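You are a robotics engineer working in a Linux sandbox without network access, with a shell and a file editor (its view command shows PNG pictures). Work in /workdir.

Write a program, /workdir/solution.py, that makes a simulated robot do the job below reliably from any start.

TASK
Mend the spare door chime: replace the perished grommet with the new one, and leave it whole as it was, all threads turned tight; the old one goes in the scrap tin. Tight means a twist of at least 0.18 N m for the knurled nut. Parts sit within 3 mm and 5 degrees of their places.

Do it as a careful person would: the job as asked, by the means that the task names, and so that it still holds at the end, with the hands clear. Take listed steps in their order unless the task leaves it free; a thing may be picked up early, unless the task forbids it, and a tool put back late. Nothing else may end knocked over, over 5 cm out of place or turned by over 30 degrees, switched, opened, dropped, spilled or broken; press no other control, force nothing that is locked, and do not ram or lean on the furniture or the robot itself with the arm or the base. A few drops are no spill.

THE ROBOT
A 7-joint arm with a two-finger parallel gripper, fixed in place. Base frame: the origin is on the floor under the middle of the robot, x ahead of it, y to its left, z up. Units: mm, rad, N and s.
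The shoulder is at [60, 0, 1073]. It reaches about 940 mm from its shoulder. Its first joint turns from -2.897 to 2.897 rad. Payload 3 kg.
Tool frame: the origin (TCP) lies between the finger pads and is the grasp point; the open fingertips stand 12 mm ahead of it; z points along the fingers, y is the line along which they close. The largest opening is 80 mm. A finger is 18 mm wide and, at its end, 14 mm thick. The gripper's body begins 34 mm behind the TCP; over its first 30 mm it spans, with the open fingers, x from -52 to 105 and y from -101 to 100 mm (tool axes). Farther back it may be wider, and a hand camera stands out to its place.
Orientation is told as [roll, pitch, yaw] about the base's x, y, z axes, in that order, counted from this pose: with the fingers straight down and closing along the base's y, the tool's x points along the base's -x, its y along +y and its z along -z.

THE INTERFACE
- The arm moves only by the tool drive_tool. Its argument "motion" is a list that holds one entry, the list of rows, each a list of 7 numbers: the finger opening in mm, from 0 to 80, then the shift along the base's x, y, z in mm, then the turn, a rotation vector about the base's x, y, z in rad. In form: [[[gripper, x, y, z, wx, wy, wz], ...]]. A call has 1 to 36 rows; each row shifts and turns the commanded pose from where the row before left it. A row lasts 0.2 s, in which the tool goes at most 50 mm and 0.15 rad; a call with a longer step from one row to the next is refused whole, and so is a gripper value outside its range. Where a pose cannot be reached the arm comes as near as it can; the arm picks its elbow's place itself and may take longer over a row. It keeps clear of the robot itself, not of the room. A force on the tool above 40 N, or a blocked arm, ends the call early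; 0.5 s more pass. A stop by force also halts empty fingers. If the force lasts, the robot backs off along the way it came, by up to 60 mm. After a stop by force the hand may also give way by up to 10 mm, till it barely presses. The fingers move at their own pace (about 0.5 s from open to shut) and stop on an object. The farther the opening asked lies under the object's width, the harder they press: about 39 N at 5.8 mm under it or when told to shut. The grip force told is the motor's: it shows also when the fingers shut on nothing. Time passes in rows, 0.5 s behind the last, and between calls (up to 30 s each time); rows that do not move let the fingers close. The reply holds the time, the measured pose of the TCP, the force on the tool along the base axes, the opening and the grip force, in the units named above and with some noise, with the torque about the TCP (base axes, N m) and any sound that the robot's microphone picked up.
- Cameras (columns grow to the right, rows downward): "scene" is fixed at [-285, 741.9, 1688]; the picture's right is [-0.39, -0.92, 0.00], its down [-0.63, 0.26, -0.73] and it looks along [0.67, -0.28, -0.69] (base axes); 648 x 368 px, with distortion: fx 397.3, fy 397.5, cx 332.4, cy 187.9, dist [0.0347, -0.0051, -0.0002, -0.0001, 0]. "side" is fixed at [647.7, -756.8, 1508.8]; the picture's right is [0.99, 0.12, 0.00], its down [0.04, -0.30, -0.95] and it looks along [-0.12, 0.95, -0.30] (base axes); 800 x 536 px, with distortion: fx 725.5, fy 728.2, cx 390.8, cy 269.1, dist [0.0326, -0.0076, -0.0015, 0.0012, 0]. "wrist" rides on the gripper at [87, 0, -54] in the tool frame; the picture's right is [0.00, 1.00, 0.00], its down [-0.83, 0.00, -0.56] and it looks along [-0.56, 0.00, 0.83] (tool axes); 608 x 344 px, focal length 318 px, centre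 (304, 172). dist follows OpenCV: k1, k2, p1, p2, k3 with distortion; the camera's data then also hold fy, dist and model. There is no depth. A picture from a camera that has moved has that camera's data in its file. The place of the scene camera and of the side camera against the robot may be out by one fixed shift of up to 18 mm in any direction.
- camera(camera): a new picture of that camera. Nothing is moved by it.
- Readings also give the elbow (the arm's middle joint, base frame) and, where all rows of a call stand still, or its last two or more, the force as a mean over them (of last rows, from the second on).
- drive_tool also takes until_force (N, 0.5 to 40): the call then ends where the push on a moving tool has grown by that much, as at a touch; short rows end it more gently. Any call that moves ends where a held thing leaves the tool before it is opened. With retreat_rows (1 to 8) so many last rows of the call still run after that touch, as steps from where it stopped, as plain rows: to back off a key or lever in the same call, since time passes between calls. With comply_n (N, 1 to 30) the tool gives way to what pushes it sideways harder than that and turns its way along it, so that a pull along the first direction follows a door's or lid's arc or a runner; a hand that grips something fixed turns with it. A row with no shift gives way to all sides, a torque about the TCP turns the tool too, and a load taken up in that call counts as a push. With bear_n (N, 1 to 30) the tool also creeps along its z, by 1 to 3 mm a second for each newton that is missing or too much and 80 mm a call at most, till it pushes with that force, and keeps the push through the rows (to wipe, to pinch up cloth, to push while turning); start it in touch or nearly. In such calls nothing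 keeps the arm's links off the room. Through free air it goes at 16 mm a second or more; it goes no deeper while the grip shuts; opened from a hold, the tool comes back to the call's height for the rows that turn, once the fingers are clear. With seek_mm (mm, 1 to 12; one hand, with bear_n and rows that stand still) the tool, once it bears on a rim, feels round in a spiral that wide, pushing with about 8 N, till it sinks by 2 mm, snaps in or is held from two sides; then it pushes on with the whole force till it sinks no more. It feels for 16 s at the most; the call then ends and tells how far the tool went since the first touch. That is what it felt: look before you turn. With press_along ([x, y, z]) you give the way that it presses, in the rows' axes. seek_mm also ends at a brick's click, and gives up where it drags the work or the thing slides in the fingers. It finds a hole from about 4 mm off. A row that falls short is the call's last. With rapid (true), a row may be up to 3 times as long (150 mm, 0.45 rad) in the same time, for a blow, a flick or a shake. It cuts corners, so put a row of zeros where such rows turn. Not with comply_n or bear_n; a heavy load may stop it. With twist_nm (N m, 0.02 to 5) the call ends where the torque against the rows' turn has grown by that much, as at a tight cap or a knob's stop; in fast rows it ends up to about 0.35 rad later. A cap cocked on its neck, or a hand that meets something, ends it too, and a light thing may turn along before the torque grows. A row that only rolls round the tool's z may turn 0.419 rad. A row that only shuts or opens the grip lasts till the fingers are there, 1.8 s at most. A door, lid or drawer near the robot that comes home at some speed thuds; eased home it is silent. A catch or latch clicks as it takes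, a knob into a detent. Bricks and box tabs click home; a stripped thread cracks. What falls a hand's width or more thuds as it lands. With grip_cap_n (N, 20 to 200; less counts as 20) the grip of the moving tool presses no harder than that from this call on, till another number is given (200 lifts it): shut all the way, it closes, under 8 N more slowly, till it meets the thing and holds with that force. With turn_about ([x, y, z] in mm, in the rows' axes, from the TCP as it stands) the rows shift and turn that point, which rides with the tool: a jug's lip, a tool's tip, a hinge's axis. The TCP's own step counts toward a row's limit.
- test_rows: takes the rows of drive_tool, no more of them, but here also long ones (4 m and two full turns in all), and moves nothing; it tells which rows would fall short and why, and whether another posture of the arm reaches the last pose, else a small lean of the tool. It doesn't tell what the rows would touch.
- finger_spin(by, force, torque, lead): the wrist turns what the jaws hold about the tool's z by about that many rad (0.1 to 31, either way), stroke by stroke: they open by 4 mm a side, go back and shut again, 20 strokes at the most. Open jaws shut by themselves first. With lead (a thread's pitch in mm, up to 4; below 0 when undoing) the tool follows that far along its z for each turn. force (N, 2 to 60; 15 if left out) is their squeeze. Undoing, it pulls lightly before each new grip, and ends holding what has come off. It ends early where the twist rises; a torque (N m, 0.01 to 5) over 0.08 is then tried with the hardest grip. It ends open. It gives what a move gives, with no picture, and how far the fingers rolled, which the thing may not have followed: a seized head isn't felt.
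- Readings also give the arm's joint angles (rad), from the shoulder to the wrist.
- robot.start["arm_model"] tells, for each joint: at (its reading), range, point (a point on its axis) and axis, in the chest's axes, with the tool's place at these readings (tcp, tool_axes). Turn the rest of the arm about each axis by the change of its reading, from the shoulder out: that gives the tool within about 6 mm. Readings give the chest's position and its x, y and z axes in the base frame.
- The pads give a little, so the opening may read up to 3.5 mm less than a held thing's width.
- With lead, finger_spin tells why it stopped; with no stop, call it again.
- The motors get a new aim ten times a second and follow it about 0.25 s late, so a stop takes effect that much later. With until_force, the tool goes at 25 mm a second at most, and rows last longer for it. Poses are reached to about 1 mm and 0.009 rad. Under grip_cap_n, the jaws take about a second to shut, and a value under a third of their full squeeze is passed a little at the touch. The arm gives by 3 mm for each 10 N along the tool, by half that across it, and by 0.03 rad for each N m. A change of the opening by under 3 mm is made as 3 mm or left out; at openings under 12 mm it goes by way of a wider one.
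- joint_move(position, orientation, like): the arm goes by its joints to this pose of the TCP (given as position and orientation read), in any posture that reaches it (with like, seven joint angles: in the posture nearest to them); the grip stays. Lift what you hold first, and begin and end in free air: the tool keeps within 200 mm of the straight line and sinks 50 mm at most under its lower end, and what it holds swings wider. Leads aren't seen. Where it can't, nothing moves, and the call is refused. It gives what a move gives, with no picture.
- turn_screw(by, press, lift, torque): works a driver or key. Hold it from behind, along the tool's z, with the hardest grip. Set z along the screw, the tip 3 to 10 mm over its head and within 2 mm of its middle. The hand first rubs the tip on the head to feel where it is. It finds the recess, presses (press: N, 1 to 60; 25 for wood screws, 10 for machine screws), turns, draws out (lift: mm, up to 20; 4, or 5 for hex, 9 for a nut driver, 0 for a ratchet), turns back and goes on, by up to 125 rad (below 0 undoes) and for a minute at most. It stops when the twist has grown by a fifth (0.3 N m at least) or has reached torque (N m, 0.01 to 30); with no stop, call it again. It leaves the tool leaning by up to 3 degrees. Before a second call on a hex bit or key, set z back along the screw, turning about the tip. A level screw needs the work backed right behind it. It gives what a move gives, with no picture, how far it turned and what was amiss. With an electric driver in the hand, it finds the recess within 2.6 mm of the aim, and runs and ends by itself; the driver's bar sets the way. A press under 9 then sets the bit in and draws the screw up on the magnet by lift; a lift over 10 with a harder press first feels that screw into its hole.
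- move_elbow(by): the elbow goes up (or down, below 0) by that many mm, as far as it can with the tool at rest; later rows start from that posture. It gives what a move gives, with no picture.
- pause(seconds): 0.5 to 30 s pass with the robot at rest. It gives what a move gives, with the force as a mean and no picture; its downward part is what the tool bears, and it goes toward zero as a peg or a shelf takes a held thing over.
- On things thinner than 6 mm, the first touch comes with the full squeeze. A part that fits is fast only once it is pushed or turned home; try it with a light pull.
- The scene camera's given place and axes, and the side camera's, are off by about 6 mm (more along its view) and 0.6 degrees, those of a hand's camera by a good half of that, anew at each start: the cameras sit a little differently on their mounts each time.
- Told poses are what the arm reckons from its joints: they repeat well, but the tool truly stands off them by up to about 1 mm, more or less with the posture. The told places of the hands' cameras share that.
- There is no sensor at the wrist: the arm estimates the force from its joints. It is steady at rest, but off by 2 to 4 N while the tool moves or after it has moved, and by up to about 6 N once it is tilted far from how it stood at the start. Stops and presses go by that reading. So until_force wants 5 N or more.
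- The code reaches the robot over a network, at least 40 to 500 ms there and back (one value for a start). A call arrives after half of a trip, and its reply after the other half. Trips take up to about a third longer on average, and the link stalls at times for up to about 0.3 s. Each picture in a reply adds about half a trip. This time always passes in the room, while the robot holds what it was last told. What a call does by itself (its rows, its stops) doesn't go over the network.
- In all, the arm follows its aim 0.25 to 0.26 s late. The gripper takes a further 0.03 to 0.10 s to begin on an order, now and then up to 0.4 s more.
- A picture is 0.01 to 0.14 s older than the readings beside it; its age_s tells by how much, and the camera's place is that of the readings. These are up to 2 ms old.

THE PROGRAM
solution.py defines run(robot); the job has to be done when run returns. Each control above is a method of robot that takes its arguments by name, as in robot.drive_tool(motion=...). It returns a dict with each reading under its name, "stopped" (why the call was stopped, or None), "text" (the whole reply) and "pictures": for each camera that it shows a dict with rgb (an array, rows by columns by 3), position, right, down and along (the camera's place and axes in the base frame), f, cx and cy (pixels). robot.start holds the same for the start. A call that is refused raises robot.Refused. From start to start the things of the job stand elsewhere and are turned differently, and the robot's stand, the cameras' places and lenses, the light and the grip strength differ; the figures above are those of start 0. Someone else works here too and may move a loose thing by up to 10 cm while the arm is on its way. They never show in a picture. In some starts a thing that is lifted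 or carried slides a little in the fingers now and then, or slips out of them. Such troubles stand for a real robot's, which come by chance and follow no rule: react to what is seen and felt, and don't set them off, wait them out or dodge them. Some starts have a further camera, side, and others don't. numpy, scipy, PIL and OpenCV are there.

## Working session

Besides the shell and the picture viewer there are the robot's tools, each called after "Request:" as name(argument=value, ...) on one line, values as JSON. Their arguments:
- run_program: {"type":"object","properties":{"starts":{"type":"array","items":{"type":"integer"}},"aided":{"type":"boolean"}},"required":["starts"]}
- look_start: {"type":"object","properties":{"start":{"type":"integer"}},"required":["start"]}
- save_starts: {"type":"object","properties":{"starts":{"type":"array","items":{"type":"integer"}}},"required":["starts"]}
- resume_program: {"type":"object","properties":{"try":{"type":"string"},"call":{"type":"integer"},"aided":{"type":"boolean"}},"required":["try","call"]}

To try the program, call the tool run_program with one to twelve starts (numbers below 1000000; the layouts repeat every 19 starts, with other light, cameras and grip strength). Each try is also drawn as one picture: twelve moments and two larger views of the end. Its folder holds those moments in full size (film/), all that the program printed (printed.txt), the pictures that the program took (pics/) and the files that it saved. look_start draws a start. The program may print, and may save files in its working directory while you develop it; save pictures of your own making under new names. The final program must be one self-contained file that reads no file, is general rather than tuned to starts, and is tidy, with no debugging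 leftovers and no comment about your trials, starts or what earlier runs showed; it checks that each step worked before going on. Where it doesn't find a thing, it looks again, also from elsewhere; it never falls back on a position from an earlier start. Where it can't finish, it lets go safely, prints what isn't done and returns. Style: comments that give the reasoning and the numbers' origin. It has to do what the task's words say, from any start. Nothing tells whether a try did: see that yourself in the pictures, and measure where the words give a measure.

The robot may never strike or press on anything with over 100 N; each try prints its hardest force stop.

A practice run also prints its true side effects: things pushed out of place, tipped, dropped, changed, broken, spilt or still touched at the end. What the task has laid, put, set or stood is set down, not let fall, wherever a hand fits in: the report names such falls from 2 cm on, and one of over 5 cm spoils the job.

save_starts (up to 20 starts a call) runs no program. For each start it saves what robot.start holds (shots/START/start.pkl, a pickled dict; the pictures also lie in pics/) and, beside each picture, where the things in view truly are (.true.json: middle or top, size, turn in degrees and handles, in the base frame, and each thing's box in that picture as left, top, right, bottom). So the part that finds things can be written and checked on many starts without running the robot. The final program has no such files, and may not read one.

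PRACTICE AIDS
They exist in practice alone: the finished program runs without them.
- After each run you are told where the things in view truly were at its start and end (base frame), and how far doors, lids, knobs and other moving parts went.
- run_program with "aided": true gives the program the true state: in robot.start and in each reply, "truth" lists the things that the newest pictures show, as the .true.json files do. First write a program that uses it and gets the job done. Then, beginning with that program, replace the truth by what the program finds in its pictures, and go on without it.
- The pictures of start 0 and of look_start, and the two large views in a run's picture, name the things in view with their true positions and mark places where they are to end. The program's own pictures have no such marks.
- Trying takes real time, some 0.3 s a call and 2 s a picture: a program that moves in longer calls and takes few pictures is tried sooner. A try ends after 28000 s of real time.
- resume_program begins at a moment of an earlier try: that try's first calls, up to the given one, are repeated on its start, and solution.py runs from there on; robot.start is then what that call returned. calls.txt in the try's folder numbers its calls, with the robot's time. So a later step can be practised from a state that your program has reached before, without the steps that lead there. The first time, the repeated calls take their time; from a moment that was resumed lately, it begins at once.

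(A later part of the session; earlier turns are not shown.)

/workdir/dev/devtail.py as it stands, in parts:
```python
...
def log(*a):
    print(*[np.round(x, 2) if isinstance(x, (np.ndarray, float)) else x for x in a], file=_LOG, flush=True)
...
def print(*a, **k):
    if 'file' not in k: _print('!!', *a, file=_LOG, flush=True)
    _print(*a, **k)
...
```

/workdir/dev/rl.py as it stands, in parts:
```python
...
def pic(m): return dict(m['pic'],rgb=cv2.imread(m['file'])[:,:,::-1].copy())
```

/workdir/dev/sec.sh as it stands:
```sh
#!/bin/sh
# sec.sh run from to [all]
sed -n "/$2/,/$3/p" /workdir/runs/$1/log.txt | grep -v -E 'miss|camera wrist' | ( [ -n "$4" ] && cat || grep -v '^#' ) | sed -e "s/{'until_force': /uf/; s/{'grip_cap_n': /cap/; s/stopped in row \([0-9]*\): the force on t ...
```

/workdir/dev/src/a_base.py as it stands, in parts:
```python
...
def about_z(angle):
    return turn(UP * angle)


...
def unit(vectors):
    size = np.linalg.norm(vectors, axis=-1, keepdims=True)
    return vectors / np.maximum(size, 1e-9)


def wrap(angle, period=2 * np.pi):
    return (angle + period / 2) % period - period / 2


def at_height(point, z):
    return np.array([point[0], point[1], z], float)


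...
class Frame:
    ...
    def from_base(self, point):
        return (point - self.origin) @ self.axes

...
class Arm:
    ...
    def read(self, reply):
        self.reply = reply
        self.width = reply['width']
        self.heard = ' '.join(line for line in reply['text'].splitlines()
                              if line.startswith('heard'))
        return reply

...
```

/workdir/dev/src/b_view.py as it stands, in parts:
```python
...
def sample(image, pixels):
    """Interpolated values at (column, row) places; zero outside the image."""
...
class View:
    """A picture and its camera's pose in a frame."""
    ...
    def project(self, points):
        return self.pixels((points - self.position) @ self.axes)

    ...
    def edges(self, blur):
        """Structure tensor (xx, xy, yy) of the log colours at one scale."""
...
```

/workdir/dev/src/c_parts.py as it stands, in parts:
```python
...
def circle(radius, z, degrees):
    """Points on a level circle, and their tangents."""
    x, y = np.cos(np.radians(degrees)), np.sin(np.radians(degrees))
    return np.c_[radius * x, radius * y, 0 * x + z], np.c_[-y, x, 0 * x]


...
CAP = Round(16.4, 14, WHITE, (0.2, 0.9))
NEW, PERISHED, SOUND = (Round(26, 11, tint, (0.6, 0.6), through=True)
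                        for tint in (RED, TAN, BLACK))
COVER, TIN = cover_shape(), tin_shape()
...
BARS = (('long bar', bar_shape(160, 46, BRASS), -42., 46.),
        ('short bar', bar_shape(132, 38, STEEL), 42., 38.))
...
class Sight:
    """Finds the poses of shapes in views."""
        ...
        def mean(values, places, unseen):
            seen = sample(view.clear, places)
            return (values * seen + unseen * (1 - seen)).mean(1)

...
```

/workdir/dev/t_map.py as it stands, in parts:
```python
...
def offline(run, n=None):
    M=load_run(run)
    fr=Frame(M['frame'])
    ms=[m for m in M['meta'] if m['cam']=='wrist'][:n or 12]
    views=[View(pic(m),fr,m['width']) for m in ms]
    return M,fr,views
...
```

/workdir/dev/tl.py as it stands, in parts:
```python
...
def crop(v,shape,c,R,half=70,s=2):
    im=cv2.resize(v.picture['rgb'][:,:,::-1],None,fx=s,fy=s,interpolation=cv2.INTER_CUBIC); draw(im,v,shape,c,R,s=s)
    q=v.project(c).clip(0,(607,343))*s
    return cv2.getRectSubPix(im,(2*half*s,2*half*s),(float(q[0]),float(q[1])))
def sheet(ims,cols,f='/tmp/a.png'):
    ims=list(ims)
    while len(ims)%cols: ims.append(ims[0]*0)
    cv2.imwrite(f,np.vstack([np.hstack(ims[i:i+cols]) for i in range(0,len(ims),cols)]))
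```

```bash
cd /workdir/runs; for r in 5 9; do W=330 ../dev/sec.sh 023_start$r '== fit the new' '!! fit' all | sed -n '/still new/,$p' | grep -v -E '^# [0-9]+ [12] t.*(cap|uf6.0} $|[0-9]  $)' | sed -e 's/F \[[^]]*\] Tz [-0-9.]*//' | head -18; done;  W=200 ../dev/sec.sh 023_start4 '== fit the new' '== put the tone' all | grep -B3 -A6 '!!' | head -40
```

```text
  still new grommet True rating 0.82 [ 160.41 -171.64    5.5 ] true-est [-0.6  1.2 -0.9] tilt 0 yaw -44
# 259 4 t 504.4 [ 160.9 -171.3   12.9]  w 36.5 uf6.0} 
  still new grommet True rating 0.72 [ 160.49 -172.29    5.5 ] true-est [-0.7  1.9 -0.9] tilt 0 yaw -44
# 262 4 t 508.2 [ 160.9 -171.3   13.1]  w 22.6 cap20} 
# 263 7 t 510.4 [ 160.8 -171.7   32.5]  w 22.6  
  go [-45.85 -41.06  77.07] 90 0
# 265 14 t 515.0 [-45.7 -41.1  77.2]  w 22.6  
  hold new grommet  still 0.54 [0.8 0.  7.1] 0.8 moved 0.54 [0.8 0.  7.1] 0.7 TRUE [-0.9 -0.6  7.5] tilt 0 yaw -60 (hand yaw 90 tilt 0 w 22.6)
# 268 3 t 518.0 [-45.4 -41.1  72.6]  w 22.6 uf6.0} 
# 272 19 t 523.4 [-45.8 -41.1  60.7]  w 22.6 uf6.0} STOP5
  hold new grommet  still 0.48 [0.8 0.  7.2] -0.9 moved 0.48 [0.8 0.  6.5] -4.2 TRUE [-0.8 -0.6  8.2] tilt 0 yaw -60 (hand yaw 90 tilt 0 w 22.6)
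# 275 2 t 528.7 [-45.7 -42.6  51.6]  w 23.8 {'bear_n': 8, 'seek_mm': 4} the tool went since the first touch: [-1.2, -0.9, -9.2] | stopped in row 2: it sank and bears again, or is held from two sides; the commanded pose is now the measured one
# 276 12 t 530.3 [-45.7 -42.6  51.4]  w 23.8 uf8.0} STOP4
!! fit the new grommet: the new grommet does not go down to its place
  still new grommet True rating 0.77 [-167.6  -171.39    5.5 ] true-est [-0.1 -0.  -1.3] tilt 0 yaw -123
# 259 4 t 449.9 [-167.7 -171.3   12.6]  w 36.3 uf6.0} 
  still new grommet True rating 0.63 [-167.61 -172.03    5.5 ] true-est [-0.   0.6 -1.3] tilt 0 yaw -123
# 262 4 t 453.1 [-167.6 -171.2   12.8]  w 22.9 cap20} 
# 263 7 t 455.1 [-167.4 -171.8   32.7]  w 22.9  
  go [-45.46 -40.33  76.82] 90 0
# 265 10 t 458.5 [-45.1 -40.3  76.6]  w 22.9  
  hold new grommet  still 0.50 [ 0.8 -0.   7.3] 1.0 moved 0.52 [ 0.8 -0.   6.3] -3.9 TRUE [-0.6 -0.5  7.8] tilt 0 yaw -123 (hand yaw 90 tilt 0 w 22.9)
# 268 3 t 460.7 [-45.3 -40.4  72.6]  w 22.9 uf6.0} 
# 272 19 t 465.1 [-45.5 -40.1  61.1]  w 22.9 uf6.0} STOP4
  hold new grommet  still 0.48 [0.8 0.  7.1] -0.4 moved 0.49 [ 0.8 -0.   6. ] -4.2 TRUE [-0.2  0.5  7.9] tilt 1 yaw -123 (hand yaw 90 tilt 0 w 22.9)
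# 275 2 t 469.6 [-45.8 -41.2  54.3]  w 23.7 {'bear_n': 8, 'seek_mm': 4} the tool went since the first touch: [-0.8, -0.5, -6.9] | stopped in row 2: it sank and bears again, or is held from two sides; the commanded pose is now the measured one
# 276 14 t 470.9 [-45.9 -41.1  54.4]  w 23.7 uf8.0} STOP4
!! fit the new grommet: the new grommet does not go down to its place
  go [-46.26 -42.92  76.75] 90 0
# 292 1 t 491.4 [-207.9 -172.    36.7] F [-0.5, -1.1, 2.0] Tz -0.03 w 23.5  
# 293 12 t 494.8 [-46.4 -42.9  76.6] F [-0.4, -0.6, 1.1] Tz -0.06 w 12.5  stopped in row 12: the held thing left the tool; the commanded pose is now the measured one
!! fit the new grommet: the new grommet slipped out of the fingers
# 295 4 t 495.5 [-46.2 -41.3  86.7] F [-0.8, 0.4, 0.4] Tz -0.12 w 0.0  stopped in row 1: the held thing left the tool; the commanded pose is now the measured one
!! fit the new grommet: stopped in row 1: the held thing left the tool; the commanded pose is now the measured one
# 297 3 t 496.9 [-45.9 -19.7 218.9] F [1.4, -1.6, 0.6] Tz -0.13 w 0.0  
# 298 1 t 497.7 [-46.2 -19.7 219.4] F [-0.2, -1.0, 1.3] Tz -0.11 w 0.0  
  spot new grommet [(0.72, [-47.0, -47.0, 54.0])]
# 301 3 t 499.3 [-46.5 -37.  150. ] F [-1.7, 0.6, 0.9] Tz 0.04 w 0.0  
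# 302 1 t 500.1 [-46.9 -36.9 150.3] F [-2.3, 0.6, 2.7] Tz 0.06 w 0.0  
# 305 12 t 503.3 [-57.7 -45.4 149.7] F [0.0, -1.0, 1.2] Tz 0.0 w 0.0  
```

```bash
cd /workdir/runs; ../dev/sec.sh 023_start13 '== lift the cover' '== find the per' | head -14;  ../dev/sec.sh 023_start13 '== put the tone' '== press the first' | head -30; ../dev/sec.sh 023_start15 '== press the second' '== put the cover' | head -12;  ../dev/sec.sh 023_start16 '== fit the new' '== put the tone' | head -9; ../dev/sec.sh 023_start3 '== lift the tone' '== put the old' | head -9; grep examine 023_start3/log.txt | head -3
```

```text
== lift the cover off call 111
  go [ 117.88 -107.27   59.8 ] 90 0
  still new grommet True rating 0.8 [ 118.16 -108.27   17.5 ] true-est [-0.8  1.  -0.9] tilt 0 yaw 47
  still new grommet True rating 0.69 [ 118.09 -108.76   17.5 ] true-est [-0.7  1.5 -0.9] tilt 0 yaw 47
  go [ 168.   -170.76   30.71] 90 0
  hold new grommet  still 0.63 [1.2 0.  6.7] 0.7 moved 0.63 [ 1.2 -0.   6.7] 0.6 TRUE [0.3 0.8 7. ] tilt 0 yaw 47 (hand yaw 90 tilt 0 w 24.0)
  still new grommet True rating 0.8 [ 168.08 -170.71    5.5 ] true-est [-0.5  0.6 -0.9] tilt 0 yaw 48
  go [ -0.    0.  110.5] 180 0
  still cover True rating 0.76 [-0.15  0.18 45.  ] true-est [-0.6 -0.7 -0.4] tilt 0 yaw 0
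  still cover True rating 0.6 [-0.76  0.42 45.  ] true-est [-0.  -0.9 -0.4] tilt 0 yaw 0
  go [202.   -40.47  78.41] 90 0
!! lift the cover off: the cover slipped out of the fingers
  spot cover [(0.75, [-2.0, -3.0, 51.0]), (0.43, [299.0, 170.0, 29.0]), (0.4, [-18.0, -154.0, 41.0])]
  examine cover True rating 0.87 [-0.27  0.28 44.67] lean 0 0 true-est [-0.5 -0.8 -0.1] tilt 0 yaw 0
== put the tone bar back call 315
  go [ -60.83 -132.59   71.8 ] 180 0
  still long bar True rating 0.58 [ -34.74 -132.44   27.  ] true-est [-0.6 -0.3 -0.4] tilt 0 yaw 0
  still long bar True rating 0.53 [ -35.   -132.26   27.  ] true-est [-0.4 -0.5 -0.4] tilt 0 yaw 0
!! put the tone bar back: the long bar slipped out of the fingers
  spot long bar [(0.57, [-34.0, -131.0, 17.0]), (0.34, [-17.0, -131.0, 16.0]), (0.31, [-85.0, -87.0, 14.0])]
  examine long bar True rating 0.64 [ -35.54 -131.98   25.68] lean 6 6 true-est [ 0.2 -0.8  0.9] tilt 0 yaw 0
!! put the tone bar back: the hand cannot get at the long bar
  spot long bar [(0.55, [-35.0, -131.0, 17.0]), (0.34, [-17.0, -131.0, 16.0]), (0.32, [-84.0, -130.0, 15.0])]
  examine long bar True rating 0.64 [ -35.47 -132.17   25.45] lean 5 5 true-est [ 0.1 -0.6  1.2] tilt 0 yaw 0
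!! put the tone bar back: the hand cannot get at the long bar
  spot long bar [(0.57, [-35.0, -131.0, 17.0]), (0.5, [-32.0, -130.0, 14.0]), (0.32, [-78.0, -86.0, 14.0])]
  examine long bar True rating 0.64 [ -35.36 -132.     25.57] lean 9 9 true-est [-0.  -0.8  1. ] tilt 0 yaw 0
!! put the tone bar back: the hand cannot get at the long bar
  spot long bar [(0.54, [-35.0, -131.0, 17.0]), (0.34, [-16.0, -131.0, 16.0]), (0.31, [-83.0, -130.0, 16.0])]
  examine long bar True rating 0.65 [ -35.43 -131.99   25.79] lean 11 11 true-est [ 0.1 -0.8  0.8] tilt 0 yaw 0
  go [  -9.43 -132.23   71.8 ] -1 0
  still long bar True rating 0.58 [ -35.12 -132.12   25.79] true-est [-0.3 -0.7  0.8] tilt 0 yaw 0
  still long bar True rating 0.52 [ -35.24 -132.41   25.79] true-est [-0.1 -0.4  0.8] tilt 0 yaw 0
  go [ 25.93 -41.48  77.63] 0 0
  hold long bar  still 0.48 [25.8  0.  12.4] 2.7 moved 0.48 [25.1 -0.  13.3] 3.5 TRUE [26.3 -0.2 11.5] tilt 2 yaw 0 (hand yaw 0 tilt 0 w 18.9)
  check_home long bar seen [  0.44 -41.87  36.  ] [  0.15 -41.48  36.  ]
  go [-26.  -42.   80.5] 180 0
  still long bar True rating 0.53 [ -0.24 -41.42  36.  ] true-est [-0.5 -0.1 -0.4] tilt 0 yaw 0
== press the first keeper cap on call 416
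== press the second keeper cap on call 325
  go [ 168.1  -107.56   47.8 ] 90 0
  still keeper cap False rating 0.08 [170.05 -92.41   7.  ] true-est [ 51.7 -82.9   0.3] tilt 0 yaw 10
!! press the second keeper cap on: the keeper cap is not where it should be
  spot keeper cap [(0.8, [224.0, -177.0, 8.0]), (0.76, [144.0, -36.0, 55.0]), (0.7, [162.0, 42.0, 54.0])]
  examine keeper cap True rating 0.71 [ 222.79 -176.96    6.02] lean 5 0 true-est [-1.   1.6  1.3] tilt 0 yaw 10
  go [ 222.79 -176.96   47.8 ] 90 0
  still keeper cap True rating 0.76 [ 222.36 -177.8     7.  ] true-est [-0.6  2.5  0.3] tilt 0 yaw 10
  still keeper cap True rating 0.73 [ 221.91 -178.68    7.  ] true-est [-0.2  3.4  0.3] tilt 0 yaw 10
  go [ 45.42 -42.51  76.72] 90 0
  hold keeper cap  still 0.49 [1.5 0.  5.5] 0.6 moved 0.50 [ 1.5  0.  16.4] 5.6 TRUE [-1.3  0.2  5. ] tilt 0 yaw 10 (hand yaw 90 tilt -0 w 16.0)
  hold keeper cap  still 0.63 [1.5 0.  5.6] 0.2 moved 0.63 [1.5 0.  5.6] 0.3 TRUE [-1.2 -0.1  4.8] tilt 0 yaw 10 (hand yaw 90 tilt -0 w 16.0)
== fit the new grommet call 230
  go [142.17 -76.41  51.76] -6 46
  still new grommet True rating 0.68 [137.15 -75.52  11.73] true-est [ 1.1 -0.1  0. ] tilt 53 yaw -109
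!! fit the new grommet: a finger met something beside the new grommet
  spot new grommet [(0.66, [137.0, -74.0, 5.0])]
  examine new grommet True rating 0.77 [137.58 -75.99  12.14] lean 50 50 true-est [ 0.7  0.4 -0.4] tilt 53 yaw -109
  go [142.23 -76.31  52.16] -4 46
  still new grommet True rating 0.7 [137.41 -75.67  12.14] true-est [ 0.9  0.1 -0.4] tilt 53 yaw -109
  still new grommet True rating 0.52 [137.57 -75.69  12.14] true-est [ 0.7  0.1 -0.4] tilt 53 yaw -109
== lift the tone bar off call 179
!! lift the tone bar off: the hand cannot get at the new grommet
  spot new grommet [(0.79, [69.0, -170.0, 5.0])]
  examine new grommet True rating 0.79 [  69.35 -171.24   11.75] lean 51 51 true-est [-0.1  0.3  1.5] tilt 53 yaw -162
  go [  69.57 -174.35   56.89] -86 29
  still new grommet True rating 0.71 [  69.28 -171.44   11.75] true-est [-0.   0.5  1.5] tilt 53 yaw -162
  still new grommet True rating 0.58 [  69.18 -171.8    11.75] true-est [0.1 0.8 1.5] tilt 53 yaw -162
  go [ 168.   -177.15   34.06] 90 -17
  hold new grommet SLID still 0.50 [-2.1 -0.  11.8] -27.3 moved 0.57 [-2.1  0.  12.6] -41.7 TRUE [-3.1  0.4 12.2] tilt 13 yaw 22 (hand yaw 90 tilt -17 w 21.8)
  examine scrap tin True rating 0.63 [-269.16 -117.48   10.95] lean 6 6 true-est [ 1.9 -1.   3.3] tilt 0 yaw 13
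  examine new grommet True rating 0.59 [  69.17 -170.73   11.82] lean 21 21 true-est [ 0.1 -0.2  1.4] tilt 53 yaw -162
  examine new grommet True rating 0.79 [  69.35 -171.24   11.75] lean 51 51 true-est [-0.1  0.3  1.5] tilt 53 yaw -162
```

```bash
cd /workdir/runs; cat > ../dev/t_st.py <<'E'
import re,glob,sys,numpy as np,collections
D=collections.defaultdict(list)
for f in sorted(sum([glob.glob(f'/workdir/runs/{a}_*/log.txt') for a in sys.argv[1:]],[])):
    yaw=None;k=0;z=None; off=None
    for l in open(f):
        m=re.match(r'# \d+ drive_ \d+ t \S+ \[([^]]*)\]',l)
        if m: tcp=np.array(m[1].split(),float)
        m=re.match(r'  go \[.*\] (-?\d+) (-?\d+)',l)
        if m: yaw=int(m[1]); tilt=int(m[2])
        m=re.match(r'  still (.*) True rating (\S+) \[([^]]*)\] true-est \[([^]]*)\] tilt (\d+)',l)
        if m:
            c=np.array(m[3].split(),float); e=np.array(m[4].split(),float)
            if m[1]=='cover' and off is None: off=e
            if m[1]=='knurled nut' and c[2]>80 and off is None: pass
            if int(m[5]) not in (0,180) or (yaw!=90 and m[1] not in('cover','long bar')): continue
            kind='between' if tcp[2]-c[2]<(32 if m[1]=='cover' else 15) else 'above'
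            home=abs(c[0])<60 and abs(c[1])<60
            D[m[1],home,kind].append(np.r_[e,float(m[2]), (c[:2]-[np.sign(c[0])*46*(abs(c[0])>20),-42*(c[1]<-20)]) if home else (0,0)])
for k in sorted(D):
    a=np.array(D[k]); print(k,len(a),'true-est',a[:,:3].mean(0).round(1),'sd',a[:,:3].std(0).round(1),'rating',a[:,3].mean().round(2),a[:,3].min(),'est-home',a[:,4:].mean(0).round(1),a[:,4:].std(0).round(1))
E
python3 ../dev/t_st.py 020 021 023; for f in 02[013]*/log.txt; do echo -n "$f "; grep -E 'seek_mm' $f | sed -e 's/.*t [0-9.]* \(\[[^]]*\]\).*/\1/' | tr '\n' ' '; grep -E 'twist' $f | grep -v '^#' | awk '{printf "%s ", $2}'; echo; done | cut -c1-200
```

```text
('cover', np.False_, 'above') 34 true-est [-0.2  0.2 -0.1] sd [0.3 0.5 0.4] rating 0.72 0.69 est-home [0. 0.] [0. 0.]
('cover', np.False_, 'between') 16 true-est [-0.2  0.2 -0.1] sd [0.3 0.4 0.4] rating 0.58 0.54 est-home [0. 0.] [0. 0.]
('cover', np.True_, 'above') 35 true-est [-0.1  0.1 -0.1] sd [0.4 0.5 0.4] rating 0.73 0.7 est-home [-0.1  0.1] [0.4 0.3]
('cover', np.True_, 'between') 19 true-est [ 0.1 -0.1 -0.1] sd [0.5 0.4 0.4] rating 0.59 0.55 est-home [-0.2  0.1] [0.4 0.2]
('keeper cap', np.False_, 'above') 63 true-est [-0.3  1.7 -0.1] sd [0.5 0.4 0.4] rating 0.73 0.67 est-home [0. 0.] [0. 0.]
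('keeper cap', np.False_, 'between') 29 true-est [-0.2  2.4 -0.1] sd [0.4 0.5 0.4] rating 0.66 0.6 est-home [0. 0.] [0. 0.]
('keeper cap', np.True_, 'above') 68 true-est [-0.3  1.4 -0.1] sd [0.4 0.4 0.4] rating 0.73 0.69 est-home [ 0.3 -1.3] [0.3 0.2]
('keeper cap', np.True_, 'between') 36 true-est [-0.1  1.7 -0.1] sd [0.4 0.4 0.4] rating 0.63 0.56 est-home [ 0.1 -1.6] [0.3 0.3]
('knurled nut', np.False_, 'above') 6 true-est [ 0.1 -0.1  1.6] sd [0.1 0.4 0.1] rating 0.67 0.63 est-home [0. 0.] [0. 0.]
('knurled nut', np.False_, 'between') 4 true-est [-0.1 -0.4  1.6] sd [0.1 0.4 0.1] rating 0.52 0.51 est-home [0. 0.] [0. 0.]
('knurled nut', np.True_, 'above') 34 true-est [-0.1  0.3  1.3] sd [0.5 0.3 0.4] rating 0.66 0.62 est-home [-0.  -0.2] [0.3 0.3]
('knurled nut', np.True_, 'between') 18 true-est [-0.1  0.2  1.2] sd [0.5 0.3 0.5] rating 0.6 0.56 est-home [-0.  -0.1] [0.3 0.3]
('long bar', np.False_, 'above') 36 true-est [-0.2  0.  -0.1] sd [0.5 0.5 0.4] rating 0.58 0.54 est-home [0. 0.] [0. 0.]
('long bar', np.False_, 'between') 18 true-est [-0. -0. -0.] sd [0.4 0.5 0.4] rating 0.53 0.49 est-home [0. 0.] [0. 0.]
('long bar', np.True_, 'above') 36 true-est [-0.2  0.1 -0. ] sd [0.6 0.4 0.5] rating 0.54 0.5 est-home [0.3 0.1] [0.6 0.4]
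('long bar', np.True_, 'between') 20 true-est [-0.2  0.   0. ] sd [0.8 0.5 0.5] rating 0.49 0.47 est-home [0.1 0. ] [0.8 0.3]
('new grommet', np.False_, 'above') 31 true-est [-0.2  0.9 -0.8] sd [0.3 0.6 0.3] rating 0.79 0.75 est-home [0. 0.] [0. 0.]
('new grommet', np.False_, 'between') 18 true-est [-0.1  1.4 -0.8] sd [0.4 0.5 0.3] rating 0.66 0.59 est-home [0. 0.] [0. 0.]
('new grommet', np.True_, 'above') 23 true-est [-0.1  0.9  0.4] sd [0.5 0.6 0.5] rating 0.73 0.63 est-home [ 0.2 -1.1] [0.5 0.6]
('new grommet', np.True_, 'between') 1 true-est [-0.7  1.6 -1.2] sd [0. 0. 0.] rating 0.47 0.47 est-home [ 0.8 -1.9] [0. 0.]
('old grommet', np.False_, 'above') 34 true-est [-0.2  0.2 -0.6] sd [0.4 0.7 0.4] rating 0.73 0.65 est-home [0. 0.] [0. 0.]
('old grommet', np.True_, 'above') 18 true-est [0.  0.9 0.4] sd [0.6 0.5 0.4] rating 0.67 0.64 est-home [-0.1 -0.8] [0.4 0.5]
('old grommet', np.True_, 'between') 18 true-est [-0.1  0.3  0.4] sd [0.6 0.9 0.4] rating 0.53 0.5 est-home [-0.  -0.1] [0.4 0.8]
('scrap tin', np.False_, 'above') 34 true-est [ 0.5 -2.   1.1] sd [1.2 1.6 1.5] rating 0.61 0.53 est-home [0. 0.] [0. 0.]
020_start1/log.txt [-46.4 -42.5  34.7] [ 45.9 -43.5  53.6] 0.18 0.44 
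021_start0/log.txt [-46.1 -42.6  34.9] 
021_start11/log.txt [-46.2 -43.3  34.4] [-45.7 -43.4  53.4] [ 46.2 -43.3  53. ] -0.03 0.22 
021_start12/log.txt [-45.4 -42.4  35.2] [-45.1 -43.4  53.7] [ 46.8 -43.7  53.6] 0.16 0.27 0.04 0.26 0.15 0.22 0.24 0.33 0.14 0.31 0.1 0.21 0.13 0.15 0.09 0.34 
021_start16/log.txt 
021_start2/log.txt [-45.6 -43.1  34.5] [-45.8 -43.2  53.6] 0.08 0.2 -0.02 0.13 -0.05 0.2 
021_start7/log.txt [ 46.9 -43.9  53.5] 0.02 0.25 0.04 0.2 0.15 0.32 0.04 0.29 
023_start10/log.txt [-46.  -41.6  35.3] [-46.  -43.   53.3] [ 46.1 -43.9  53.6] True True 
023_start13/log.txt [-45.7 -42.5  34. ] False False False False False False False True False True 
023_start14/log.txt 
023_start15/log.txt [-46.8 -43.8  34. ] [ 45.5 -42.4  53.3] False True True 
023_start16/log.txt [-45.7 -42.7  34.1] True True 
023_start17/log.txt [-45.9 -43.4  54. ] [ 46.1 -44.1  53.5] False True False True 
023_start3/log.txt [-45.6 -44.   34.4] [-45.9 -43.2  53.7] True True 
023_start4/log.txt True True 
023_start5/log.txt [-45.7 -42.6  51.6] [-45.5 -43.1  34.6] [-46.  -43.3  34.9] [-45.9 -43.2  53.4] True True 
023_start6/log.txt [-45.5 -42.5  34.8] [-45.8 -43.7  53.5] [ 45.5 -43.6  53.4] True True 
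023_start8/log.txt [-45.3 -43.5  34. ] [ 46.3 -42.6  53.4] False True True 
023_start9/log.txt [-45.8 -41.2  54.3] [-45.7 -42.6  34.9] [-45.7 -43.3  53. ] [ 46.  -43.7  53.4] True False True 
```

```bash
cd /workdir/dev; cat rl.py tl.py; sed -n 1,30p t_map.py
```

```text
# offline loader for dev runs
import pickle,glob,os,sys,json
import numpy as np, cv2
def load_run(d):
    if not os.path.isdir(d): d=glob.glob(f'/workdir/runs/{int(d):03d}_*')[0]
    M=pickle.load(open(d+'/meta.pkl','rb'))
    fs=sorted(glob.glob(d+'/pics/*.png'),key=lambda f:int(os.path.basename(f).split('_')[0]))
    fs=[f for f in fs if int(os.path.basename(f).split('_')[0])>0]
    fs=fs[len(fs)-len(M['meta']):]
    for m,f in zip(M['meta'],fs): m['file']=f
    M['dir']=d
    return M
def pic(m): return dict(m['pic'],rgb=cv2.imread(m['file'])[:,:,::-1].copy())
from rl import *
import time
np.set_printoptions(suppress=True,linewidth=200,precision=2)
exec(''.join(open(f).read() for f in sorted(glob.glob('/workdir/dev/src/*.py'))))
def draw(im,v,shape,c,R,col=(0,255,0),s=1):
    if shape.round:
        t=v.position-c; up=R[:,2]*np.sign(t@R[:,2]); side=unit(np.cross(up,t)); R=np.stack([np.cross(side,up),side,up],1)
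    for x in v.project(c+shape.points@R.T): cv2.circle(im,tuple(((x+.5)*s*16-8).round().astype(int).clip(-99999,99999)),16,col,-1,shift=4)
def crop(v,shape,c,R,half=70,s=2):
    im=cv2.resize(v.picture['rgb'][:,:,::-1],None,fx=s,fy=s,interpolation=cv2.INTER_CUBIC); draw(im,v,shape,c,R,s=s)
    q=v.project(c).clip(0,(607,343))*s
    return cv2.getRectSubPix(im,(2*half*s,2*half*s),(float(q[0]),float(q[1])))
def sheet(ims,cols,f='/tmp/a.png'):
    ims=list(ims)
    while len(ims)%cols: ims.append(ims[0]*0)
    cv2.imwrite(f,np.vstack([np.hstack(ims[i:i+cols]) for i in range(0,len(ims),cols)]))
from tl import *
class FakeRobot:
    def __init__(s): pass
def offline(run, n=None):
    M=load_run(run)
    fr=Frame(M['frame'])
    ms=[m for m in M['meta'] if m['cam']=='wrist'][:n or 12]
    views=[View(pic(m),fr,m['width']) for m in ms]
    return M,fr,views
if __name__=='__main__':
    ims=[]
    for run in sys.argv[1:]:
        M,fr,views=offline('/workdir/runs/'+run)
        sight=Sight(views); b=Bench(views,sight)
        im=cv2.applyColorMap((b.ground*3).clip(0,255).astype('u1'),cv2.COLORMAP_JET)
        im[b.known]=(255,255,255)
        sh=fr.from_base(SHOULDER)
        cv2.circle(im,tuple(b.cells(sh).astype(int)),int(790/2),(0,0,0),1)
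        for x in range(-400,401,100):
            for y in range(-300,301,100): cv2.drawMarker(im,tuple(b.cells(np.array([x,y])).astype(int)),(0,0,0),0,5)
        ims.append(im[::-1].copy()); print(run,sh)
    sheet(ims,2)
```

```bash
cd /workdir/dev; cat > t_ds.py <<'E'
# dataset of (view, true centre, true axes) per kind from aided runs
from tl import *
from t_map import offline
def true_pose(fr,t):
    return fr.from_base(np.array(t['centre'])), wrap(np.radians(t.get('yaw',0))-fr.heading), t.get('tilt',0)
def dataset(runs,name,maxd=260,every=1):
    out=[]
    for run in runs:
        M,fr,views=offline('/workdir/runs/'+run); sight=Sight(views)
        # the frame's offset against the truth, from things fixed in the chime
        offs=[]
        for m in M['meta']:
            for t in m['truth'] or []:
                if t['name'] in('grommet','short tone bar'):
                    c=fr.from_base(np.array(t['centre'])); 
                    nom=np.array([0,42,36.]) if t['name']!='grommet' else np.array([np.sign(c[0])*(46 if c[1]<0 else 38),42*np.sign(c[1]),27.5])
                    offs.append(tuple((c-nom).round(2)))
        off=np.mean(list(set(offs)),0) if offs else np.zeros(3)
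        k=0
        for m in M['meta'][1:]:
            if m['cam']!='wrist' or 'held' in m: continue
            v=None
            for t in m['truth'] or []:
                if t['name']!=name: continue
                c,yaw,tilt=true_pose(fr,t); c=c-off*(1,1,0)
                v=v or View(pic(m),fr,m['width'])
                d=np.linalg.norm(c-v.position); q=v.project(c)
                if d<maxd and 150<q[0]<458 and 40<q[1]<330 and sample(v.clear,q[None])[0]>.9:
                    k+=1
                    if k%every==0: out.append(dict(view=v,sight=sight,c=c,yaw=yaw,tilt=tilt,d=d,run=run,n=m['n']))
    return out
RUNS=[os.path.basename(d) for d in sorted(glob.glob('/workdir/runs/023_*'))]
if __name__=='__main__':
    ims=[]
    for name,shape,maxd,half,s in (('keeper cap',CAP,125,40,4),('new grommet',NEW,125,53,3),('scrap tin',TIN,260,160,1)):
        D=[d for d in dataset(RUNS[:3],name,maxd) if d['tilt'] in(0,180)]
        for d in D[::max(1,len(D)//4)][:4]:
            ims.append(cv2.resize(crop(d['view'],shape,d['c'],about_z(d['yaw']),half,s),(320,320)))
    sheet(ims,4)
E
python3 t_ds.py
```

```text
(no output)
```

View /tmp/a.png

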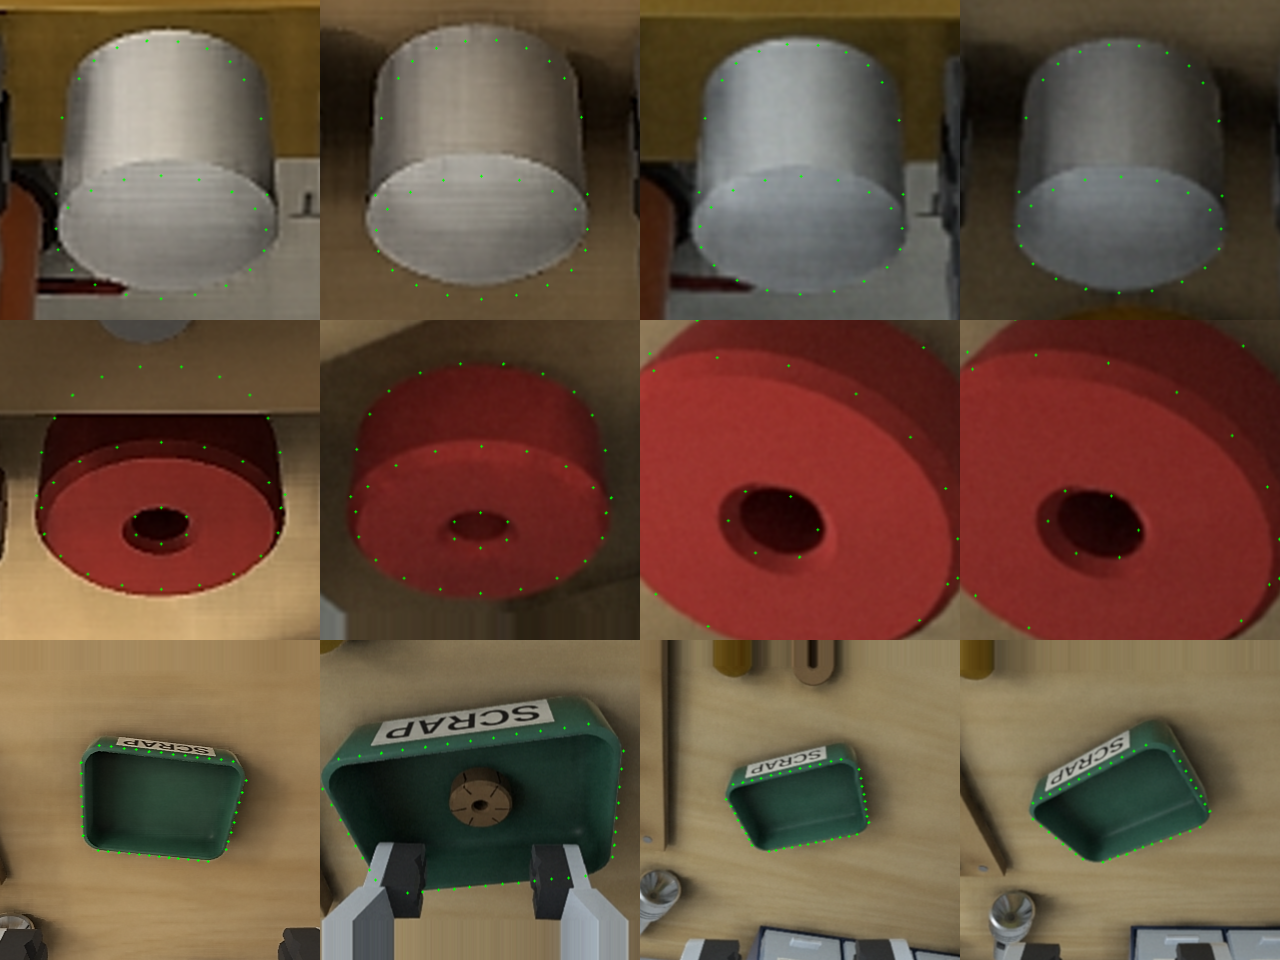

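```bash
cd /workdir/dev; cat > t_cal.py <<'E'
from t_ds import *
from scipy.optimize import minimize
def escore(v,P,T,blur=1.1):
    places=v.project(P); x,y=unit(v.project(P+T)-places).T
    xx,xy,yy=sample(v.edges(blur),places).T
    e=np.maximum(np.sqrt(abs(xx*y*y-2*xy*x*y+yy*x*x))-np.sqrt(abs(xx*x*x+2*xy*x*y+yy*y*y)),0)
    w=sample(v.clear,places)
    return (w*e/(e+.06)).sum()/max(w.sum(),1)
def facing(d):
    t=d['view'].position-d['c']; return about_z(np.arctan2(t[1],t[0]))
def scan(D,pts,A,B,lab):
    S=np.zeros((len(A),len(B)))
    for d in D:
        for i,a in enumerate(A):
            for j,b in enumerate(B):
                P,T=pts(a,b); R=d['R']; S[i,j]+=escore(d['view'],d['f']+P@R.T,T@R.T)/len(D)
    i,j=np.unravel_index(S.argmax(),S.shape); print(lab,len(D),'best',A[i].round(2),B[j].round(2),S.max().round(2),' ridge',[(float(b.round(1)),float(A[S[:,k].argmax()].round(1)),float(S[:,k].max().round(2))) for k,b in enumerate(B)][::2])
for name,r,h,zc,zh in (('keeper cap',8.2,14,7,39),('new grommet',13,11,5,22),('knurled nut',13,15,9,75)):
    D0=[d for d in dataset(RUNS[::2],name,200) if d['tilt'] in(0,180)]
    for home in (0,1):
        D=[]
        for d in D0:
            c=d['c']
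            if home and abs(c[1])<45 and abs(c[0])<49 and abs(c[2]-zh-zc)<2 and c[1]<10: d['f']=np.array([46*np.sign(c[0])*(abs(c[0])>20),-42*(c[1]<-20),zh])
            elif not home and abs(c[2]-zc)<1.5: d['f']=at_height(c,0)
            else: continue
            d['R']=facing(d); D.append(d)
        D=D[::max(1,len(D)//24)]
        Rr=np.arange(r-2.5,r+1.1,.25)
        scan(D,lambda a,b:circle(a,b,np.arange(100,261,20)),Rr,np.arange(h-3,h+1.1,.5),f'{name} {home} far top')
        scan(D,lambda a,b:circle(a,b,np.arange(-80,81,20)),Rr,np.arange(h-3,h+1.1,.5),f'{name} {home} near top')
        scan(D,lambda a,b:circle(a,b,np.arange(-70,71,20)),Rr,np.arange(-1,3.1,.5),f'{name} {home} bottom')
        if 'grom' in name and not home: scan(D,lambda a,b:circle(a,b,np.arange(0,360,30)),np.arange(2,5,.25),np.arange(h-4,h+1.1,.5),f'{name} {home} hole')
    del D0
E
time python3 t_cal.py
```

```text
keeper cap 0 far top 26 best 8.2 12.5 0.7  ridge [(11.0, 9.2, 0.53), (12.0, 8.7, 0.68), (13.0, 8.0, 0.68), (14.0, 6.7, 0.54), (15.0, 5.9, 0.42)]
keeper cap 0 near top 26 best 8.7 12.5 0.61  ridge [(11.0, 7.4, 0.53), (12.0, 8.2, 0.61), (13.0, 9.0, 0.57), (14.0, 9.2, 0.38), (15.0, 9.0, 0.22)]
keeper cap 0 bottom 26 best 8.2 0.0 0.5  ridge [(-1.0, 7.4, 0.48), (0.0, 8.2, 0.5), (1.0, 9.2, 0.47), (2.0, 9.2, 0.35), (3.0, 9.0, 0.27)]
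keeper cap 1 far top 46 best 8.7 12.5 0.63  ridge [(11.0, 9.2, 0.5), (12.0, 9.0, 0.6), (13.0, 8.2, 0.63), (14.0, 7.4, 0.58), (15.0, 6.7, 0.44)]
keeper cap 1 near top 46 best 8.45 13.0 0.54  ridge [(11.0, 7.7, 0.41), (12.0, 8.0, 0.49), (13.0, 8.4, 0.54), (14.0, 9.0, 0.48), (15.0, 9.2, 0.38)]
keeper cap 1 bottom 46 best 8.2 0.5 0.86  ridge [(-1.0, 7.4, 0.81), (0.0, 8.0, 0.86), (1.0, 8.4, 0.86), (2.0, 9.2, 0.82), (3.0, 9.2, 0.67)]
new grommet 0 far top 37 best 12.5 10.0 0.74  ridge [(8.0, 14.0, 0.62), (9.0, 13.2, 0.71), (10.0, 12.5, 0.74), (11.0, 11.8, 0.7), (12.0, 11.0, 0.6)]
new grommet 0 near top 37 best 12.5 9.0 0.55  ridge [(8.0, 12.0, 0.51), (9.0, 12.5, 0.55), (10.0, 13.0, 0.52), (11.0, 12.2, 0.48), (12.0, 12.5, 0.47)]
new grommet 0 bottom 37 best 12.75 0.5 0.69  ridge [(-1.0, 12.2, 0.66), (0.0, 12.5, 0.68), (1.0, 13.0, 0.66), (2.0, 13.5, 0.6), (3.0, 14.0, 0.53)]
new grommet 0 hole 37 best 2.75 10.0 0.71  ridge [(7.0, 2.0, 0.28), (8.0, 2.0, 0.39), (9.0, 3.0, 0.61), (10.0, 2.8, 0.71), (11.0, 3.8, 0.55), (12.0, 3.8, 0.36)]
new grommet 1 far top 39 best 13.0 9.5 0.51  ridge [(8.0, 13.8, 0.49), (9.0, 13.2, 0.5), (10.0, 12.8, 0.5), (11.0, 12.0, 0.48), (12.0, 11.5, 0.44)]
new grommet 1 near top 39 best 13.25 9.5 0.4  ridge [(8.0, 12.2, 0.37), (9.0, 12.8, 0.39), (10.0, 13.5, 0.4), (11.0, 13.8, 0.38), (12.0, 12.8, 0.36)]
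new grommet 1 bottom 39 best 12.75 0.5 0.55  ridge [(-1.0, 12.2, 0.54), (0.0, 12.5, 0.55), (1.0, 13.0, 0.55), (2.0, 13.5, 0.52), (3.0, 14.0, 0.5)]
knurled nut 0 far top 32 best 12.75 15.0 0.68  ridge [(12.0, 14.0, 0.54), (13.0, 13.8, 0.61), (14.0, 13.2, 0.67), (15.0, 12.8, 0.68), (16.0, 11.8, 0.61)]
knurled nut 0 near top 32 best 13.0 15.0 0.54  ridge [(12.0, 10.5, 0.3), (13.0, 11.8, 0.39), (14.0, 12.2, 0.5), (15.0, 13.0, 0.54), (16.0, 13.5, 0.45)]
knurled nut 0 bottom 32 best 12.5 0.0 0.74  ridge [(-1.0, 12.0, 0.73), (0.0, 12.5, 0.74), (1.0, 13.0, 0.72), (2.0, 13.5, 0.65), (3.0, 14.0, 0.55)]
knurled nut 1 far top 47 best 13.25 14.0 0.72  ridge [(12.0, 14.0, 0.61), (13.0, 13.5, 0.67), (14.0, 13.2, 0.72), (15.0, 12.8, 0.7), (16.0, 12.2, 0.62)]
knurled nut 1 near top 47 best 13.0 15.0 0.66  ridge [(12.0, 12.5, 0.48), (13.0, 12.2, 0.52), (14.0, 12.5, 0.6), (15.0, 13.0, 0.66), (16.0, 13.5, 0.61)]
knurled nut 1 bottom 47 best 12.5 -0.5 0.69  ridge [(-1.0, 12.2, 0.69), (0.0, 12.8, 0.69), (1.0, 13.2, 0.66), (2.0, 13.2, 0.61), (3.0, 13.8, 0.57)]
real	0m20.356s
user	0m19.684s
sys	0m0.758s
```

```bash
cd /workdir/dev; cat > t_cal2.py <<'E'
exec(open('t_cal.py').read().split("for name,r,h")[0])
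D=dataset(RUNS,'scrap tin',330); D=D[::max(1,len(D)//40)]
for d in D: d['f']=at_height(d['c'],0); d['R']=about_z(d['yaw'])
def line(ax,sg):
    def f(a,b):
        t=np.linspace(-25,25,9); P=np.zeros((9,3)); P[:,ax]=sg*a; P[:,1-ax]=t; P[:,2]=b; T=np.zeros((9,3)); T[:,1-ax]=1; return P,T
    return f
Z=np.arange(24,33.1,1)
for ax,A in ((0,np.arange(44,55,.5)),(1,np.arange(31,43,.5))):
    for sg in (-1,1): scan(D,line(ax,sg),A,Z,f'tin {ax} {sg}')
scan(D,line(1,-1),np.arange(31,43,.5),np.arange(-2,5.1,1),'tin bottom')
D=[d for d in dataset(RUNS,'long tone bar',330) if d['tilt']==0 and d['c'][2]<30]; D=D[::max(1,len(D)//40)]
print(len(D))
E
python3 t_cal2.py; cat > t_v.py <<'E'
from t_ds import *
ims=[]
D=[d for d in dataset(['023_start13'],'long tone bar',330)]
D=[d for d in D if d['c'][2]<30]
for d in D[3:9]: ims.append(crop(d['view'],BARS[0][1],d['c'],about_z(d['yaw']),100,2))
sheet(ims,3)
E
python3 t_v.py
```

```text
tin 0 -1 57 best 49.5 27.0 0.63  ridge [(24.0, 51.0, 0.56), (26.0, 50.0, 0.61), (28.0, 49.0, 0.63), (30.0, 47.0, 0.55), (32.0, 47.0, 0.48)]
tin 0 1 57 best 47.5 29.0 0.81  ridge [(24.0, 51.0, 0.69), (26.0, 50.0, 0.72), (28.0, 48.0, 0.8), (30.0, 47.5, 0.78), (32.0, 45.5, 0.65)]
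tin 1 -1 57 best 34.5 27.0 0.78  ridge [(24.0, 38.0, 0.75), (26.0, 34.0, 0.77), (28.0, 35.0, 0.77), (30.0, 35.5, 0.72), (32.0, 36.5, 0.63)]
tin 1 1 57 best 37.5 27.0 0.75  ridge [(24.0, 39.5, 0.64), (26.0, 38.5, 0.73), (28.0, 36.5, 0.73), (30.0, 33.5, 0.69), (32.0, 32.0, 0.62)]
tin bottom 57 best 37.5 5.0 0.71  ridge [(-2.0, 35.5, 0.58), (0.0, 35.5, 0.62), (2.0, 36.0, 0.65), (4.0, 37.0, 0.7)]
73
```

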